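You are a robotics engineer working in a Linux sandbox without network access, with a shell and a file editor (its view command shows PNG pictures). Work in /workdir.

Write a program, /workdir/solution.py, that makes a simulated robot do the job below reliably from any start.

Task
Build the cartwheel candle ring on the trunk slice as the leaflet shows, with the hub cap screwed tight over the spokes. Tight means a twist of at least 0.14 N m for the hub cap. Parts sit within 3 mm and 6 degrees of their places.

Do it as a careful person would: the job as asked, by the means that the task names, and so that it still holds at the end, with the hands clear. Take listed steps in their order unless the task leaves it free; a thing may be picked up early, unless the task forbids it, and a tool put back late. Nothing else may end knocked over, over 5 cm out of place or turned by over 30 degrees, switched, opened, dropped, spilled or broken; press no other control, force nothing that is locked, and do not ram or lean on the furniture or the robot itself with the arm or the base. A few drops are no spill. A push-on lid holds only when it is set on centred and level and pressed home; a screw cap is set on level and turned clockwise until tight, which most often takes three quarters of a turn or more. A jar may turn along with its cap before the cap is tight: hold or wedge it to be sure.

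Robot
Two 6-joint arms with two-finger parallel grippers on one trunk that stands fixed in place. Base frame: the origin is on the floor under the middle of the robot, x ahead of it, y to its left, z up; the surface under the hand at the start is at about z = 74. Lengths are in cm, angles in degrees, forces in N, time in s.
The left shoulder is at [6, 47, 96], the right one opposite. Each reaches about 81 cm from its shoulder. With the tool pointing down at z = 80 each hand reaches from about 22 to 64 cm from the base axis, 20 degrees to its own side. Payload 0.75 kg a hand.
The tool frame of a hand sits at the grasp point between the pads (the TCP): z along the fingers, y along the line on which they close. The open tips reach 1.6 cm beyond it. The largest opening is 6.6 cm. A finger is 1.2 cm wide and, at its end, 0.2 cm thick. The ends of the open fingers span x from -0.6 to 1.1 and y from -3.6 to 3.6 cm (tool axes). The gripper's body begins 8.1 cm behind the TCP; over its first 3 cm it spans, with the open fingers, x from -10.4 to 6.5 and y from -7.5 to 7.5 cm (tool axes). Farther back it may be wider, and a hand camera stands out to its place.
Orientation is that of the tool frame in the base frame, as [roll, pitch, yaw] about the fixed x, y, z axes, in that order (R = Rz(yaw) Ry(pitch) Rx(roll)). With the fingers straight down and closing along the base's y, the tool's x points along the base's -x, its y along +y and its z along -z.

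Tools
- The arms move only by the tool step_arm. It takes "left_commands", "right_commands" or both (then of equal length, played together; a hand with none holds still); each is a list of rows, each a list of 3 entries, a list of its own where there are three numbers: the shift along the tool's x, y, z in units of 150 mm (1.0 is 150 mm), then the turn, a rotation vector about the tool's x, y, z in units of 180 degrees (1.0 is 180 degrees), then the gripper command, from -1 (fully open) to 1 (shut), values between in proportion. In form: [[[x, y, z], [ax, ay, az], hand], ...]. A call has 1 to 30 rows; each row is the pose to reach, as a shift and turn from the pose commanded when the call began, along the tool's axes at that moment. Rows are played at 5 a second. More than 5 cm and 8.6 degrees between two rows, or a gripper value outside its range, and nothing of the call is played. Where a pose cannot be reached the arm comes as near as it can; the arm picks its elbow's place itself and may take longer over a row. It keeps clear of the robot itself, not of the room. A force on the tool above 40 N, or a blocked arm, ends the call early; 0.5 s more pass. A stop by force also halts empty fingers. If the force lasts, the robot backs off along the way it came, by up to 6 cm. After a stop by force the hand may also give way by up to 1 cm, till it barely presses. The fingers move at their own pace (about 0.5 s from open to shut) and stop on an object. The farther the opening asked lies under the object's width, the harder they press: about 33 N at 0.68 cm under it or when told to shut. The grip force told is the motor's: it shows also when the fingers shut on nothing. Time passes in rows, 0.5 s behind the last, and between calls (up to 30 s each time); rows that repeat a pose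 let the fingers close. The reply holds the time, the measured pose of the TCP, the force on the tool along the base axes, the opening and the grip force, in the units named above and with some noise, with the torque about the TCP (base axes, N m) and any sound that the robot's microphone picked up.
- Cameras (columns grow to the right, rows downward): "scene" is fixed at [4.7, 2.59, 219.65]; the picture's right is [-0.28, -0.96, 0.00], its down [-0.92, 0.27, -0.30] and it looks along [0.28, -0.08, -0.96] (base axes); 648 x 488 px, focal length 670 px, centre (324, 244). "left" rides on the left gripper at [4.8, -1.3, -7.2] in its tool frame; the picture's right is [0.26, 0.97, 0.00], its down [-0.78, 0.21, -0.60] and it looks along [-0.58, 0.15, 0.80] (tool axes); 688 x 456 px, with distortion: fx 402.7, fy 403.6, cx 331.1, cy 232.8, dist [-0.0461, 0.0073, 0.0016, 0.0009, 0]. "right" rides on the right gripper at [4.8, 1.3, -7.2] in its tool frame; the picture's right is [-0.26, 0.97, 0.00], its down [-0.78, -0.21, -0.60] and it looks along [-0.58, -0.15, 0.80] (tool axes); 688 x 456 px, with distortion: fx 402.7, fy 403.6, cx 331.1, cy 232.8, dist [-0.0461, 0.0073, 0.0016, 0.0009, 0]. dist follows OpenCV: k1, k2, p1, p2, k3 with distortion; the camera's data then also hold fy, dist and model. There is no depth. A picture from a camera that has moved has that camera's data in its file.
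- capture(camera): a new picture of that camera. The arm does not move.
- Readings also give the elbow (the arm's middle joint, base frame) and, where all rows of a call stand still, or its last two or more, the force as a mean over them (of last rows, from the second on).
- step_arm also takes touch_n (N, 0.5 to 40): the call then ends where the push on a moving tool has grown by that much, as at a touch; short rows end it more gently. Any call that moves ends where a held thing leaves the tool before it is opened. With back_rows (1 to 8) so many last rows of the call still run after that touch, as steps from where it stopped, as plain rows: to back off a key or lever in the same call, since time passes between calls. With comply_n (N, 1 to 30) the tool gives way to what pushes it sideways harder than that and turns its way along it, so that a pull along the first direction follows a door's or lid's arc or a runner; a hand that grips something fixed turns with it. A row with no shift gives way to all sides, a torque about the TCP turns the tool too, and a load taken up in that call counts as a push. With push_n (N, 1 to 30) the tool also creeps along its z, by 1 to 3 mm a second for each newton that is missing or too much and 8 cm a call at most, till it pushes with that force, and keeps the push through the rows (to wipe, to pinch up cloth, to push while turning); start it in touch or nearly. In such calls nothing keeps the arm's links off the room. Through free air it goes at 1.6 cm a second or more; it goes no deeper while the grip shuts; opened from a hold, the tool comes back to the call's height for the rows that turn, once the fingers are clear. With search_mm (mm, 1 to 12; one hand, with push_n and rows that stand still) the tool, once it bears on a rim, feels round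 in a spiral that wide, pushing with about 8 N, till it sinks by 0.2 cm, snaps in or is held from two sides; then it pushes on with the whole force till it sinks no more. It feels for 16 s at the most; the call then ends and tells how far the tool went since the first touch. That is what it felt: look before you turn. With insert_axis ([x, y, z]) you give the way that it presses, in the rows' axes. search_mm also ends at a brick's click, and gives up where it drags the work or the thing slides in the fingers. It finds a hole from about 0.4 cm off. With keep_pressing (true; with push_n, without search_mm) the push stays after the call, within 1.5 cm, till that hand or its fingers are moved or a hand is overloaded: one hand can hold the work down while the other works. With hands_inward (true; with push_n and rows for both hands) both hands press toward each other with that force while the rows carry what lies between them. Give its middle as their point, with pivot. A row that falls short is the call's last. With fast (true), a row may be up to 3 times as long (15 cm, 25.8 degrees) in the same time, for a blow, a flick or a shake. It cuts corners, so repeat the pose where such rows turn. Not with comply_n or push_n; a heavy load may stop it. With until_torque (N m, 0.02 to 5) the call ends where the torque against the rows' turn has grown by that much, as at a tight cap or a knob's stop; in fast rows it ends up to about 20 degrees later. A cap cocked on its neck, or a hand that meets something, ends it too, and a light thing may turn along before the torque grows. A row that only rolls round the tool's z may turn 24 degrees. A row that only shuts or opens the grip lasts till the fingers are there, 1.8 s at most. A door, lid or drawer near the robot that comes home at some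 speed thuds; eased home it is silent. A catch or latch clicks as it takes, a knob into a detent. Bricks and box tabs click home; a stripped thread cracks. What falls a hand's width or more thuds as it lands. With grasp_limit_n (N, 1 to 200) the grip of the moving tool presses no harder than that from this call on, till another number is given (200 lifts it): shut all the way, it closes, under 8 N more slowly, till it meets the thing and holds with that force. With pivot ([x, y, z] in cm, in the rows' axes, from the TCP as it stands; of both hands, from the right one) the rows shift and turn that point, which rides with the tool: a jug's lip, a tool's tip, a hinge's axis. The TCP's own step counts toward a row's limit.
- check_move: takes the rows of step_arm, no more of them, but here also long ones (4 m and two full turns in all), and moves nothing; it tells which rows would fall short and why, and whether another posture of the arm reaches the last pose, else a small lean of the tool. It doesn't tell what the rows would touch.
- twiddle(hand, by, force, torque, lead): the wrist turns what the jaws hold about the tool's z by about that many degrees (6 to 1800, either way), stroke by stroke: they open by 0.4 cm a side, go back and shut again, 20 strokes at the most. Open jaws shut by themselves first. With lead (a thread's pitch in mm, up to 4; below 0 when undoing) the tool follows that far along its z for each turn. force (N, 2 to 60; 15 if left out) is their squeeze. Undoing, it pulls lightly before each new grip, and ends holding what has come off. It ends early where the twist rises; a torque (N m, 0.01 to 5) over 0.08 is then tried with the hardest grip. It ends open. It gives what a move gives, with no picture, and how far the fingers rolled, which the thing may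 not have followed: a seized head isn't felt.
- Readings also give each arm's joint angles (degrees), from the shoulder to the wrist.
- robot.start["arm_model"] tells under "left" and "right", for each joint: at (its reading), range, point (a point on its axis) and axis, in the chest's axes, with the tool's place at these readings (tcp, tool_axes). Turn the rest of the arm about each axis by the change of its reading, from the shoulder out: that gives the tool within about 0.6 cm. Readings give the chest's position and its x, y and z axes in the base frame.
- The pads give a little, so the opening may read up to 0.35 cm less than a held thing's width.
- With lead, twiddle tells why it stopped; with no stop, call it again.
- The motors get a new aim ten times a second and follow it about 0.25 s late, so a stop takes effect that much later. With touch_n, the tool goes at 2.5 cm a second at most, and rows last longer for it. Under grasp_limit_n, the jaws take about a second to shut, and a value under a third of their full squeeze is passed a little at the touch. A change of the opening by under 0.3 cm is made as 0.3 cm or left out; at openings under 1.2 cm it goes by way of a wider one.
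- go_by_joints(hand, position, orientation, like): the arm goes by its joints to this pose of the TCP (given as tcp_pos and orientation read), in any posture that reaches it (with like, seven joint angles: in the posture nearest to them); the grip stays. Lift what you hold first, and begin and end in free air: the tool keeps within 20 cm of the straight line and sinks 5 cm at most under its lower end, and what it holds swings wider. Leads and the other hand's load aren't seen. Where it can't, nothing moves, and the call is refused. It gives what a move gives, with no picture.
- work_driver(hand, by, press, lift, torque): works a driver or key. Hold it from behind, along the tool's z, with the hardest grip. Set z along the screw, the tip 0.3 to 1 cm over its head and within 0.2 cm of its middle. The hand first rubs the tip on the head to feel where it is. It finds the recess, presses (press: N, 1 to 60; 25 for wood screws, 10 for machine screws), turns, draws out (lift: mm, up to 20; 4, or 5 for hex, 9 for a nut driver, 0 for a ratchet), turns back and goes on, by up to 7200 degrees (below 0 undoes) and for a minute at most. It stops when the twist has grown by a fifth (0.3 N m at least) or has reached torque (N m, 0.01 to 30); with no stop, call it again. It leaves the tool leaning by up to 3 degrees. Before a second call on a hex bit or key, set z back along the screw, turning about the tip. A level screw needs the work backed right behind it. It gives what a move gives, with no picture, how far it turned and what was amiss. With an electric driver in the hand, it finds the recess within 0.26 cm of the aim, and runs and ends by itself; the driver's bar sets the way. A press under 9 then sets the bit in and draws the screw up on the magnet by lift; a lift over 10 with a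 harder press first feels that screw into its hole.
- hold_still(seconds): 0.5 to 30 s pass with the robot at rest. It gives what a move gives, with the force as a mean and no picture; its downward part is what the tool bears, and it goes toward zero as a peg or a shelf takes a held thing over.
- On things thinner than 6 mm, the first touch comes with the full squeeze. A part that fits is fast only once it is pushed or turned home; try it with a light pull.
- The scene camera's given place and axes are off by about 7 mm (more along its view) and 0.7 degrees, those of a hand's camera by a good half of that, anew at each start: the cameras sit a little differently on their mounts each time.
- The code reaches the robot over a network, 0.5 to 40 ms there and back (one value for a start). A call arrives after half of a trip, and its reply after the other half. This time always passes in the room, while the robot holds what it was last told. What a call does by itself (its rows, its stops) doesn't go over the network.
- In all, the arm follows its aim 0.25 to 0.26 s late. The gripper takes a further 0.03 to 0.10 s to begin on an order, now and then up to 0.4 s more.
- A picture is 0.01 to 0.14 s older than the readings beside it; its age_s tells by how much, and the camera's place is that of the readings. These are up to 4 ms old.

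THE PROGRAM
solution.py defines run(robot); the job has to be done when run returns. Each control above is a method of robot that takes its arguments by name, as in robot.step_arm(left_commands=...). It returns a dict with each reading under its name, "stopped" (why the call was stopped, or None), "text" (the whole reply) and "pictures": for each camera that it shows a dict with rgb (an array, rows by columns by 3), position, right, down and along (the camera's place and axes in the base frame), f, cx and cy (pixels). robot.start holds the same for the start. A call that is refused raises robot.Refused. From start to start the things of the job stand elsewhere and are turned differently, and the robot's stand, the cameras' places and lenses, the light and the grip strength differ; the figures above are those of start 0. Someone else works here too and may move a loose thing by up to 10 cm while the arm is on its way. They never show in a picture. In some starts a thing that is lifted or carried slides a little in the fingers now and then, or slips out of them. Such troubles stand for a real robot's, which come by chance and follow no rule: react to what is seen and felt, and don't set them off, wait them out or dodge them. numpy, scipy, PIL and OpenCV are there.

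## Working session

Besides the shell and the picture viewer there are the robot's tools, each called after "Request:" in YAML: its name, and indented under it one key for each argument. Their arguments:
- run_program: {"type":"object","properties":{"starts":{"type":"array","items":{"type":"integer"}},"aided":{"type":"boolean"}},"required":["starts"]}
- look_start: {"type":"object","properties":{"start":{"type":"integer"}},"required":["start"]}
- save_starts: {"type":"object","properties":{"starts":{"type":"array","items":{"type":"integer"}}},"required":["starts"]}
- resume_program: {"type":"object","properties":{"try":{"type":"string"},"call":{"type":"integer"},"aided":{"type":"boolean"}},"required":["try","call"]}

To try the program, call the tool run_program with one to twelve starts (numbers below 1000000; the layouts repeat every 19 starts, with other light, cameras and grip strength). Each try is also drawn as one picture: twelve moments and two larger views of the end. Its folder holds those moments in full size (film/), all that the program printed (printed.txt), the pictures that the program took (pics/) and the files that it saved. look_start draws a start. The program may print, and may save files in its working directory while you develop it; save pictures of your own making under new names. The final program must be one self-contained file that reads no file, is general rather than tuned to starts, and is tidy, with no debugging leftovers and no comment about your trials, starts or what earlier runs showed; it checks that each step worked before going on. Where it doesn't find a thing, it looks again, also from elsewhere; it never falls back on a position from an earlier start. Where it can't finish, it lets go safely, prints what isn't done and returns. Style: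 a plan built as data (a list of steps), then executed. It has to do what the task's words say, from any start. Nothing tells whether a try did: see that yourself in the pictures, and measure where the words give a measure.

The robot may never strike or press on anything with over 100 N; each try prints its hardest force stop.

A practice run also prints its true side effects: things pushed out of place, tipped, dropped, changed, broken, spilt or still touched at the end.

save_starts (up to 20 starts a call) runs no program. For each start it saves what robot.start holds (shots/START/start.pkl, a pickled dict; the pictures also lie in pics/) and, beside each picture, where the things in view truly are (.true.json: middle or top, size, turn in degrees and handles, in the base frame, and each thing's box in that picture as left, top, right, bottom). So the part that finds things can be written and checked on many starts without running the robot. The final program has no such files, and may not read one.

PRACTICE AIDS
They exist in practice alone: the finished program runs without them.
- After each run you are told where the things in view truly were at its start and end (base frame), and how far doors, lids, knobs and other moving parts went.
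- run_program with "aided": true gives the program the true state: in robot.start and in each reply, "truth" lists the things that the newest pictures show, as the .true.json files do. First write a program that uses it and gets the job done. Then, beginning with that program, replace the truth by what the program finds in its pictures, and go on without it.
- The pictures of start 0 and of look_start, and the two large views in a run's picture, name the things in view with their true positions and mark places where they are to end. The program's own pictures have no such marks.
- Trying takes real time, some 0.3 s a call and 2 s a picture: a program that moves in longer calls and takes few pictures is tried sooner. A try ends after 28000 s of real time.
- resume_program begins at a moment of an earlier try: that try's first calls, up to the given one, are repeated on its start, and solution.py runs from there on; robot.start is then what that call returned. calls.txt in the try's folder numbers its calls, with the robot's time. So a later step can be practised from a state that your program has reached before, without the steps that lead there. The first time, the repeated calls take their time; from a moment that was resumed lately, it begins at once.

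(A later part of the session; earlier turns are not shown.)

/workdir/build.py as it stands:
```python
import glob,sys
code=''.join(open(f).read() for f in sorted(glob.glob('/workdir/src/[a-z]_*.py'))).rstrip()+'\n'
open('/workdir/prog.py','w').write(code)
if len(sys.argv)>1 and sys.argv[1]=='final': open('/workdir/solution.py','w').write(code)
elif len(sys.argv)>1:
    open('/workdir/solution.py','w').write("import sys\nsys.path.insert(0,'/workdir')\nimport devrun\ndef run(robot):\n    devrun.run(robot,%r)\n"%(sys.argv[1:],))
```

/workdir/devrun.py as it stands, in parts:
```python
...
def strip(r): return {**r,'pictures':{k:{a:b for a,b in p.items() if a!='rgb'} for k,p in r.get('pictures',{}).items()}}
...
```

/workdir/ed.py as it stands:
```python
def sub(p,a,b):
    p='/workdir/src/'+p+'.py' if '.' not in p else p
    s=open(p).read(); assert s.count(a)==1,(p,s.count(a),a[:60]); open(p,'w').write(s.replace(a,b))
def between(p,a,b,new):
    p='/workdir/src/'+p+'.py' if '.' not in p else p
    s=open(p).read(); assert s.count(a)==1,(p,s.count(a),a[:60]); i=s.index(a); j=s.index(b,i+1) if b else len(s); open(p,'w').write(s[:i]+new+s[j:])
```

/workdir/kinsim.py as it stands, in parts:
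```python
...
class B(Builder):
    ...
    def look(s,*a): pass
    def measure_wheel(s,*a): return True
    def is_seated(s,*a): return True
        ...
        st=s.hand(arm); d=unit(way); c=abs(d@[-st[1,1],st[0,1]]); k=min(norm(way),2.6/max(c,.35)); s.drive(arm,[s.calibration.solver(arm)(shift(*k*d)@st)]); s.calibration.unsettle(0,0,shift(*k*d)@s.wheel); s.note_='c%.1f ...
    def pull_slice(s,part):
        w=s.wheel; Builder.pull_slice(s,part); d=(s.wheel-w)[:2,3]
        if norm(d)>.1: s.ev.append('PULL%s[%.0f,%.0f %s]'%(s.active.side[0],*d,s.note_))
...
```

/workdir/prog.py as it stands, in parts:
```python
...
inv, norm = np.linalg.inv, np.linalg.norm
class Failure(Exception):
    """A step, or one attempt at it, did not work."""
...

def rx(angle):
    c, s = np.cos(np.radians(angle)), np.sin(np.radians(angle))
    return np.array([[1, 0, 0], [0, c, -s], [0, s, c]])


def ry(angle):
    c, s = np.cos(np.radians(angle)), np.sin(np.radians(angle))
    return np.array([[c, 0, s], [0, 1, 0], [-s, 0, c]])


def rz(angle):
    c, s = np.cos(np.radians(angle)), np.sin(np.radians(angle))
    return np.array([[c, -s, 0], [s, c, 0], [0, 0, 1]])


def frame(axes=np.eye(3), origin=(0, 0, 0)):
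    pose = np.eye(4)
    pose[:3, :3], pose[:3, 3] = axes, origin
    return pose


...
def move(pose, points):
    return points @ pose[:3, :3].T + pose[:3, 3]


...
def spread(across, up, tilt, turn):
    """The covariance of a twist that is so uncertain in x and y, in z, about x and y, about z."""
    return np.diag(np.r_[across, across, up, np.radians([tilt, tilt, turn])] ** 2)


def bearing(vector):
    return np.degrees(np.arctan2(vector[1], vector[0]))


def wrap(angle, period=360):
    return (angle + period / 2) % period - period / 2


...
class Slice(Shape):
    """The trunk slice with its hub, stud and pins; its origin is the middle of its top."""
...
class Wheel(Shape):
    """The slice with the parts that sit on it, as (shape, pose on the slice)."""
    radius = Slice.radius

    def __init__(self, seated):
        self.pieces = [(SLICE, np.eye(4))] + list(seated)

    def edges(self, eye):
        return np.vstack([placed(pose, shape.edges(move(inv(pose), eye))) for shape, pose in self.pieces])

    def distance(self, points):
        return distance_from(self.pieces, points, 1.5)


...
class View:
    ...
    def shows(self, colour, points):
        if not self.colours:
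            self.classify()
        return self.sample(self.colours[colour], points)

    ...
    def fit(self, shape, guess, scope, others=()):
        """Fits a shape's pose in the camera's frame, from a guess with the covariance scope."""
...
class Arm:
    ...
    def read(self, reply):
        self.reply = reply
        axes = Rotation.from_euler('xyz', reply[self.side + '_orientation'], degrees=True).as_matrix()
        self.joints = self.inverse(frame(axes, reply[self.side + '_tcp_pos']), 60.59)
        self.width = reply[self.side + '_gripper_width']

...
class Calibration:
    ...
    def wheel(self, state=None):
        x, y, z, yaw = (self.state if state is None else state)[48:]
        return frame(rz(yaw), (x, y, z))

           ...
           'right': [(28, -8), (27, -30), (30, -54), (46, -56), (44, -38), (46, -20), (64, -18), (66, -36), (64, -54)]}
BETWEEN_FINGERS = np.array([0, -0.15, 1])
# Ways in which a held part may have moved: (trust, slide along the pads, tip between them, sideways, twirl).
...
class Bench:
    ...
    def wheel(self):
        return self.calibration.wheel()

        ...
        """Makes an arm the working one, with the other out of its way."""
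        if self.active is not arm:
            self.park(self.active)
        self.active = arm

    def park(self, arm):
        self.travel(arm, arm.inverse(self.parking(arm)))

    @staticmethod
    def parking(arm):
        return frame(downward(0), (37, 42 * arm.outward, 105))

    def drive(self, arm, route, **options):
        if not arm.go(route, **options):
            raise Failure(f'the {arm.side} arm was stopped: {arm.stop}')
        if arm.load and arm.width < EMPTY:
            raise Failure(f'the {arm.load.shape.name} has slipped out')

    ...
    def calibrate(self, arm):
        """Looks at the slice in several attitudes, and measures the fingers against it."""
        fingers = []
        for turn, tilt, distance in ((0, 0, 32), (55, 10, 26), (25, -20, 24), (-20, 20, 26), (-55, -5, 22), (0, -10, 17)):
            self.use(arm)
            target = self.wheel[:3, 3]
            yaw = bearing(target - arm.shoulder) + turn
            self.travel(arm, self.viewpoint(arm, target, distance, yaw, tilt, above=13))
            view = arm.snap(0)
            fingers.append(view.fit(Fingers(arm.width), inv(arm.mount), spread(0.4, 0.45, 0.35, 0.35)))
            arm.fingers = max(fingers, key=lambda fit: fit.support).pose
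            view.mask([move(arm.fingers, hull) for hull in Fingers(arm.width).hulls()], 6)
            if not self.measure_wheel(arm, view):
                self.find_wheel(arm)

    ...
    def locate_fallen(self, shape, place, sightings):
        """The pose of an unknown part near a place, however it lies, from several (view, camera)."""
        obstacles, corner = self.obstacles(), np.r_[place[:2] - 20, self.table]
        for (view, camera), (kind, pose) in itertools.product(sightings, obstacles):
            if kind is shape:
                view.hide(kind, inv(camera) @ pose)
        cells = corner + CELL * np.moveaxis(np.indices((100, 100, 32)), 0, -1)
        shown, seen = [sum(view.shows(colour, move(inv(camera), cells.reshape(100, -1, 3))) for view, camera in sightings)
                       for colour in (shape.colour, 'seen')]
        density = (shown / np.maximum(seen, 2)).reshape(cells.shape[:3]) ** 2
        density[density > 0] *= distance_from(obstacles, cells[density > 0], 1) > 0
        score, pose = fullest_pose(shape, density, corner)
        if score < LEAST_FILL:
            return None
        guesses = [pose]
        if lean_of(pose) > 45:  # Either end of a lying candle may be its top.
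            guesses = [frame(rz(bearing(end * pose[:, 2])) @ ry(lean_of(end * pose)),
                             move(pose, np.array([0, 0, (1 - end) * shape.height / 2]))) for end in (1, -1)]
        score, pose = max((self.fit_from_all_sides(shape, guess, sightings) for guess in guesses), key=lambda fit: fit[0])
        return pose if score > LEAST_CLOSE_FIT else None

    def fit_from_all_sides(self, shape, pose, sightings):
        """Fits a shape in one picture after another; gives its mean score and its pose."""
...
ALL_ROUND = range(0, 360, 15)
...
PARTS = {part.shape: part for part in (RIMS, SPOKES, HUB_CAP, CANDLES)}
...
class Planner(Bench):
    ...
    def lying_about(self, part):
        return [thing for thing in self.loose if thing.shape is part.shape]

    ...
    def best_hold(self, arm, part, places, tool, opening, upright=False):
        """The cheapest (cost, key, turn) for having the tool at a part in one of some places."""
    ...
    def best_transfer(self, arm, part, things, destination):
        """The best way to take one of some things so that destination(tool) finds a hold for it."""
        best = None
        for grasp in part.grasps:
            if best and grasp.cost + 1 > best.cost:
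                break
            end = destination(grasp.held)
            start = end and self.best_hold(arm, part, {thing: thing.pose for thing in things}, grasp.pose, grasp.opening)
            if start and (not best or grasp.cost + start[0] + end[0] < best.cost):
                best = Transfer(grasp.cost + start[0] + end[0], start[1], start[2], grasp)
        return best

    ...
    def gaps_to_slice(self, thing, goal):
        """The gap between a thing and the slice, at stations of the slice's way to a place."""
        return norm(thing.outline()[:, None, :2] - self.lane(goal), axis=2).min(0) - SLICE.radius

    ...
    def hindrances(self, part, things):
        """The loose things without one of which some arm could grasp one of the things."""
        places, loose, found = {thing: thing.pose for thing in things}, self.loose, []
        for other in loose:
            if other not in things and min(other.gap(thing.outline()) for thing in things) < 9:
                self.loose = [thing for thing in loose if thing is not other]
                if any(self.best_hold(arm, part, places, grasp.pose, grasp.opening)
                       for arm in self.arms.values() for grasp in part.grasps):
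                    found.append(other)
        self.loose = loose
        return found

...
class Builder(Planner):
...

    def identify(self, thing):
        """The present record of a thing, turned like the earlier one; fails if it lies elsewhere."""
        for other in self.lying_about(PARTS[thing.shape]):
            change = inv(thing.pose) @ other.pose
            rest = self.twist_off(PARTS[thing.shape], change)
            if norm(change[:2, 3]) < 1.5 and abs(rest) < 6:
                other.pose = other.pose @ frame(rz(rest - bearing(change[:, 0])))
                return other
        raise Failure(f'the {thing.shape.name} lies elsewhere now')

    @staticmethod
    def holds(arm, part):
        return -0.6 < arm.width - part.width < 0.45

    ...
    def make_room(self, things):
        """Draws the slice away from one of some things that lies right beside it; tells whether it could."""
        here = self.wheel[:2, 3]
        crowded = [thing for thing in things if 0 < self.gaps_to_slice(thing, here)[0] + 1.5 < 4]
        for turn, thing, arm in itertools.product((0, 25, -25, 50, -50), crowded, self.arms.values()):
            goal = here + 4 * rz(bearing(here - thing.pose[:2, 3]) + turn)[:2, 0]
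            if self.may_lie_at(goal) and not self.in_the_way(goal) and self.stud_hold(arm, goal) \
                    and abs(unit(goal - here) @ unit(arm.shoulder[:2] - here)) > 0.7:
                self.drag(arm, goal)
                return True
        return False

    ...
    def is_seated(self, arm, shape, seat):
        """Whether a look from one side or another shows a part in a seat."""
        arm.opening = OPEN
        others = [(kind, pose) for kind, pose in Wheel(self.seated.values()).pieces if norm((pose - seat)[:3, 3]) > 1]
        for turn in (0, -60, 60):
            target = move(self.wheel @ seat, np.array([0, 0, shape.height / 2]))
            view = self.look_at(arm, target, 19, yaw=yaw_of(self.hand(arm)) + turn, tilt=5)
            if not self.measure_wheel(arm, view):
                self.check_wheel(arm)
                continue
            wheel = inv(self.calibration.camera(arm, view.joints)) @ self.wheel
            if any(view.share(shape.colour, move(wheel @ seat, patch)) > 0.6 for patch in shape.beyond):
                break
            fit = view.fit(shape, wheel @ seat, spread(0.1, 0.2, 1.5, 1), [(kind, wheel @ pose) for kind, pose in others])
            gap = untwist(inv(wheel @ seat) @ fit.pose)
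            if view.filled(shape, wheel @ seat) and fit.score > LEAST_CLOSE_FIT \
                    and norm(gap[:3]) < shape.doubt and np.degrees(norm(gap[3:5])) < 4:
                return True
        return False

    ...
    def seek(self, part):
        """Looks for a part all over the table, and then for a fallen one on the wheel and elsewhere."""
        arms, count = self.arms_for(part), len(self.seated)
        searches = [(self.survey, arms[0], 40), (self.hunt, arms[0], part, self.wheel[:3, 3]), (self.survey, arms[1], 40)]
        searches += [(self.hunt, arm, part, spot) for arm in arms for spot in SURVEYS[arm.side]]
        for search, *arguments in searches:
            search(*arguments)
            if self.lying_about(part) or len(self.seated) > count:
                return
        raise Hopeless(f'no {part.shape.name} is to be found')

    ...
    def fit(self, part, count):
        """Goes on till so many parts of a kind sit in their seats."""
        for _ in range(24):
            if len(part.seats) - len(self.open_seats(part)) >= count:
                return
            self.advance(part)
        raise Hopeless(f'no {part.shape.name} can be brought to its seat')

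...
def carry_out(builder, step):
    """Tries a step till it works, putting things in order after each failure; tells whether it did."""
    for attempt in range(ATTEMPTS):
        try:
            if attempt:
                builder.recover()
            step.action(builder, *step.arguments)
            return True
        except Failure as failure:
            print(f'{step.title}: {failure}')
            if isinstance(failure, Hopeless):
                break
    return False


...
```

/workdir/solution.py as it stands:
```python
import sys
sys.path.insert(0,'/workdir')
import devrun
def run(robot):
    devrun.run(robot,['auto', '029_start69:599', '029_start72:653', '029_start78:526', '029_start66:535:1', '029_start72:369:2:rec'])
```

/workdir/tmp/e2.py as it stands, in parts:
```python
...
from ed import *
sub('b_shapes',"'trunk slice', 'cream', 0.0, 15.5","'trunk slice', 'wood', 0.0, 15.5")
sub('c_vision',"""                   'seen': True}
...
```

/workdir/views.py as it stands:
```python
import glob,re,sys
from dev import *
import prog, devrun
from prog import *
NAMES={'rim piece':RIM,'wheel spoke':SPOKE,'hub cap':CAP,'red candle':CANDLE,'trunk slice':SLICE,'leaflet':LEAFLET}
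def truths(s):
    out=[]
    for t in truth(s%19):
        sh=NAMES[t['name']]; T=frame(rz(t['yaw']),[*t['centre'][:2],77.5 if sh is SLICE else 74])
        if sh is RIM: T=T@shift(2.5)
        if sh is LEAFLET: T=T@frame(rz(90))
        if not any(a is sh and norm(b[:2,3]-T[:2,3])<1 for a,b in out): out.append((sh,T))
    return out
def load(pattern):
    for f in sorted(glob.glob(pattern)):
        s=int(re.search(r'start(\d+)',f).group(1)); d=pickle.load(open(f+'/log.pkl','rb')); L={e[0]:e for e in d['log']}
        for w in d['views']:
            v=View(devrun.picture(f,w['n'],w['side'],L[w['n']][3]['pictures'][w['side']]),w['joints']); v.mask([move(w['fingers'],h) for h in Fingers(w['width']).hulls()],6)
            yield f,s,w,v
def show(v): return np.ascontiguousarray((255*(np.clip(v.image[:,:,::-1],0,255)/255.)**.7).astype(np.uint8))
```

View /workdir/tmp/a.png

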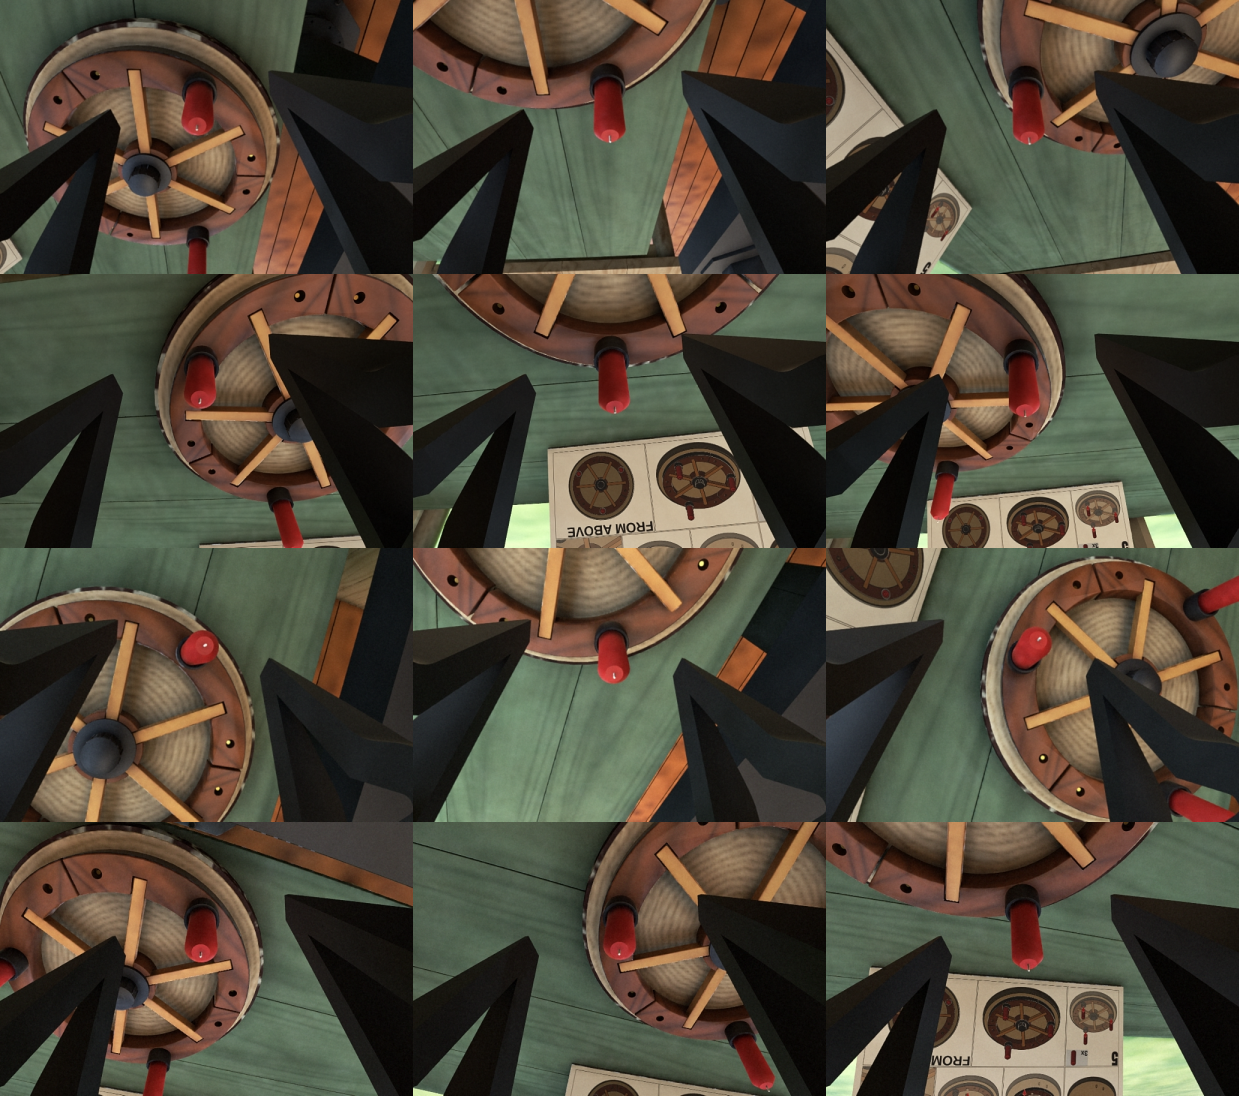

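```bash
cd /workdir && python3 build.py && awk 'length>120{print FILENAME":"FNR": "length}' src/*.py; python3 -m pyflakes prog.py 2>&1 | head; python3 - <<'E'
import ast,re,collections
s=open('prog.py').read(); t=ast.parse(s)
words=collections.Counter(re.findall(r'[A-Za-z_]\w*',s))
names=set()
for n in ast.walk(t):
    if isinstance(n,(ast.FunctionDef,ast.ClassDef)): names.add(n.name)
    if isinstance(n,ast.Name) and isinstance(n.ctx,ast.Store): names.add(n.id)
    if isinstance(n,ast.Attribute) and isinstance(n.ctx,ast.Store): names.add(n.attr)
    if isinstance(n,ast.arg): names.add(n.arg)
print([n for n in names if words[n]<2])
E
sed -i 's/def pull_slice(s,part):/def pull_slice(s,part,*a):/; s/Builder.pull_slice(s,part)/Builder.pull_slice(s,part,*a)/; s/def measure_wheel(s,\*a)/def measure_wheel(s,*a,**k)/' kinsim.py; (timeout 550 python3 kinsim.py 0 1 2 3 4 5 6 7 8 9 > tmp/k1.txt 2>&1 & timeout 550 python3 kinsim.py 10 11 12 13 14 15 16 17 18 > tmp/k2.txt 2>&1; wait); cat tmp/k1.txt tmp/k2.txt | sed -E 's/\[[^]]*\]//g' | cut -c1-170
```

```text
src/e_bench.py:221: 122
src/e_bench.py:293: 122
src/e_bench.py:304: 122
src/f_planning.py:86: 121
src/g_handling.py:267: 122
src/g_handling.py:308: 122
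python3.13: No module named pyflakes
['run', 'rx']
0 R-0 R-24 PULLl PULLl R+32 PULLr S-0 S-0 S-0 S+8 S+8 S+8 (K+16) K-0 C-0 C+8 C+24 4s
1 R-0 R+24 (R-0) R+32 PULLr S-0 S-0 S-0 S-8 S+32~ (C-0) S+32~ K-0 C-0 C+16 C+16 21s
2 R-0 R-8 R+16 S-0 PULLr S-0 PULLr S+8 S-0 S+8 S+8 K-0 C-0 C-0 C+24 3s
3 R-8 (R-0) PULLl PULLl PULLl R+32 R+24 (C-0) PULLr S-0 S-0 S-0 S-0 S+8 S+8 (K+24) K-0 C-0 C+16 C+16 12s
4 R-0 R+24 PULLl R-32 S+16 S+16 (S-0) PULLr PULLr PULLr PULLr S+8 S-0 S-0 S+8 K-0 C-0 C+16 C+24 7s
5 R-0 R+32 PULLl R-32 PULLr PULLr S-0 S-0 S-0 S-0 S+16 S+8 (K+24) K-0 C-0 C+16 C+24 4s
6 R-0 R-0 R+16 PULLr S-0 (C-0) PULLr S-0 S-0 S+8 S+8 S+16 K-0 C-0 C+8 C+32 4s
7 R-0 R+16 PULLl PULLl (R-0) R+32 S-0 S-0 S-0 S+8 S+8 S+24~ (K+8) K-0 C-0 C-8 C+32 6s
8 R-0 R-0 R-32 PULLr S-0 S-0 S-8 S+16 S-0 S+16~ (K+16) K-0 C-0 C+8 C+24 3s
9 R-16 (R-0) (S+8) PULLl PULLl PULLl PULLl R+32 R+24 PULLr S-0 S-0 S-0 S+8 S-0 S+8 K-0 C-0 C+24 C+24 12s
10 R-0 R+24 PULLl R-40 S+16 (C-0) (S-8) PULLr PULLr PULLr PULLr S-0 S+8 S-0 S+24 S+40~ K-0 C-0 C+8 C+24 9s
11 R+8 (R-0) (S+8) PULLl PULLl R+32 PULLl R+32 S-0 S-0 S-0 S+8 S-0 S+16 K-0 C-0 C+16 C+16 10s
12 R-0 R+16 PULLl (R-0) R-32 S+8 (C-0) PULLr PULLr PULLr S-0 S+8 S-0 S+16 S-0 (K+16) K-0 C-0 C+16 C+16 8s
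13 R-0 R+32 R-32 S-0 PULLr PULLr S+8 S-0 S-0 S-0 S+16 K-0 C-0 C+8 C+24 3s
14 R+8 R+24 (S-0) PULLl (R-0) R+32 S+16 S+24 (C-0) (C-0) PULLr PULLr PULLr PULLr S-0 S+8 S-0 S+8 K-0 C-0 C+16 C+24 10s
15 R-0 R+16 R+32 S-0 (C-8) (C-0) PULLr PULLr S-0 S-0 S+8 S-8 S+24 (K-8) K-0 C+16 C-0 C+16 7s
16 R-0 R+24 (R-0) R+32 (C-0) PULLr S-0 S-0 S-8 S-0 S-16 S+16~ K-0 C-0 C+16 C+48 7s
17 R+24 (C-0) PULLr (R-0) PULLl PULLl R+32 PULLl R+32 PULLr PULLr S-0 S+8 S-0 S-0 S-0 S+24~ (K+32) K-0 C-0 C+8 C+24 11s
18 R-0 R+16 R-32 S-0 S+8 PULLr PULLr (C-0) PULLr S+8 S-0 S-8 S+16 K-0 C-0 C+16 C+24 5s
```

```bash
cd /workdir && python3 - <<'E'
from ed import *
between('a_geometry',"def rx(angle)","def ry(angle)","")
sub('e_bench','''        fingers = []
        for turn, tilt, distance in ((0, 0, 32), (55, 10, 26), (25, -20, 24), (-20, 20, 26), (-55, -5, 22), (0, -10, 17)):''','''        fingers = []
        for turn, tilt, distance in CALIBRATION_VIEWS:''')
sub('e_bench',"BETWEEN_FINGERS = ","# Views of the slice, as (turn, tilt, distance).\nCALIBRATION_VIEWS = ((0, 0, 32), (55, 10, 26), (25, -20, 24), (-20, 20, 26), (-55, -5, 22), (0, -10, 17))\nBETWEEN_FINGERS = ")
sub('e_bench','''        shown, seen = [sum(view.shows(colour, move(inv(camera), cells.reshape(100, -1, 3))) for view, camera in sightings)
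                       for colour in (shape.colour, 'seen')]''','''        shown, seen = [sum(view.shows(colour, move(inv(camera), cells.reshape(100, -1, 3)))
                           for view, camera in sightings) for colour in (shape.colour, 'seen')]''')
sub('e_bench','''        score, pose = max((self.fit_from_all_sides(shape, guess, sightings) for guess in guesses), key=lambda fit: fit[0])
''','''        fits = [self.fit_from_all_sides(shape, guess, sightings) for guess in guesses]
        score, pose = max(fits, key=lambda fit: fit[0])
''')
sub('f_planning','''        best = None
        for grasp in part.grasps:''','''        best, places = None, {thing: thing.pose for thing in things}
        for grasp in part.grasps:''')
sub('f_planning',"self.best_hold(arm, part, {thing: thing.pose for thing in things}, grasp.pose, grasp.opening)","self.best_hold(arm, part, places, grasp.pose, grasp.opening)")
sub('g_handling','''            fit = view.fit(shape, wheel @ seat, spread(0.1, 0.2, 1.5, 1), [(kind, wheel @ pose) for kind, pose in others])
''','''            fit = view.fit(shape, wheel @ seat, spread(0.1, 0.2, 1.5, 1),
                           [(kind, wheel @ pose) for kind, pose in others])
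''')
sub('g_handling','''        searches = [(self.survey, arms[0], 40), (self.hunt, arms[0], part, self.wheel[:3, 3]), (self.survey, arms[1], 40)]
''','''        searches = [(self.survey, arms[0], 40), (self.hunt, arms[0], part, self.wheel[:3, 3]),
                    (self.survey, arms[1], 40)]
''')
between('g_handling',"    @staticmethod\n    def twist_off","    @staticmethod\n    def holds",'''    def identify(self, thing):
        """The present record of a thing, turned like the earlier one; fails if it lies elsewhere."""
        part = PARTS[thing.shape]
        for other in self.lying_about(part):
            change = inv(thing.pose) @ other.pose
            turn = bearing(change[:, 0])
            telling = 0 if part.turns is ALL_ROUND else wrap(turn, 360 / len(part.turns))
            if norm(change[:2, 3]) < 1.5 and abs(telling) < 6:
                other.pose = other.pose @ frame(rz(telling - turn))
                return other
        raise Failure(f'the {thing.shape.name} lies elsewhere now')

''')
sub('g_handling',"if 0 < self.gaps_to_slice(thing, here)[0] + 1.5 < 4]","if -1.5 < self.gaps_to_slice(thing, here)[0] < 2.5]")
sub('z_run',"        except Failure as failure:","        except (Failure, np.linalg.LinAlgError) as failure:")
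sub('b_shapes','''    radius = Slice.radius

    def __init__(self, seated):''','''    radius = Slice.radius

    def __init__(self, seated):''')
E
python3 - <<'E'
import glob,re
for f in sorted(glob.glob('/workdir/src/*.py')):
    s=open(f).read().strip('\n')+'\n\n\n'; open(f,'w').write(s)
E
python3 build.py; awk 'length>120{print FNR": "length}' prog.py; python3 - <<'E'
import re
s=open('/workdir/prog.py').read(); print(len(re.findall(r'\n\n\n\n',s)), s.count('\n'), re.findall(r'print\(.*',s), re.findall(r'open\(',s))
print([l.strip() for l in s.split('\n') if '#' in l and '-----' not in l])
E
python3 kinsim.py 0 13 | cut -c1-100; python3 build.py dev
```

```text
0 1864 ["print(f'{step.title}: {failure}')", "print('not done:', ', '.join(step.title for step in plan[index:]))", "print('the candle ring is built')"] []
['# An edge sample is a row of a point, a tangent, and what lies on the right of the tangent.', '# Finding by colour', '# Measuring by edges', 'self.limits[0, 1] = -15  # Leaning back any farther swings the elbow out into the room.', '# Views of the slice, as (turn, tilt, distance).', '# Ways in which a held part may have moved: (trust, slide along the pads, tip between them, sideways, twirl).', "# A held part: its pose in the tool's frame, and the camera's clearest line of sight past it.", 'self.extent = np.array([[40.0, -55.0], [60.0, 40.0]])  # Corners of what is known to be table.', '# Moving', '# The slice', '# Loose parts', 'if lean_of(pose) > 45:  # Either end of a lying candle may be its top.', "# pose: the tool's, in the part's frame, as the fingers come; held: the same once they have shut.", '# width and force: of the grip. entry: how far over its seat the part first meets something.', '# thread: how far over it the part rests till it is screwed down.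 play: how far off it may be and', '# still go in. reach: from the shoulder, for an easy seat.', 'CROSSWISE = frame(rz(90) @ ry(90), (0, -CANDLE.height / 2, CANDLE.radius))  # A candle lying on its side.', "# Sideways offsets, in units of a part's play, for one try at a seat after another.", "# The hub cap: the opening, the grip and half the wrist's stroke for running it down; two twists in N m.", 'self.handled = None  # The kind of part last handled, and where to look for it if it goes astray.', '# The steps of the plan']
0 R-0 R-24 PULLl[-2,3 c0.7 t24 r1.0] PULLl[-2,3 c0.5 t16 r1.0] R+32 PULLr[-2,-2 c0.0 t8 r1.0] S-0 S-
13 R-0 R+32 R-32 S-0 PULLr[-4,-2 c0.6 t32 r1.0] PULLr[-6,-3 c0.2 t24 r0.9] S+8 S-0 S-0 S-0 S+16 K-0 
```

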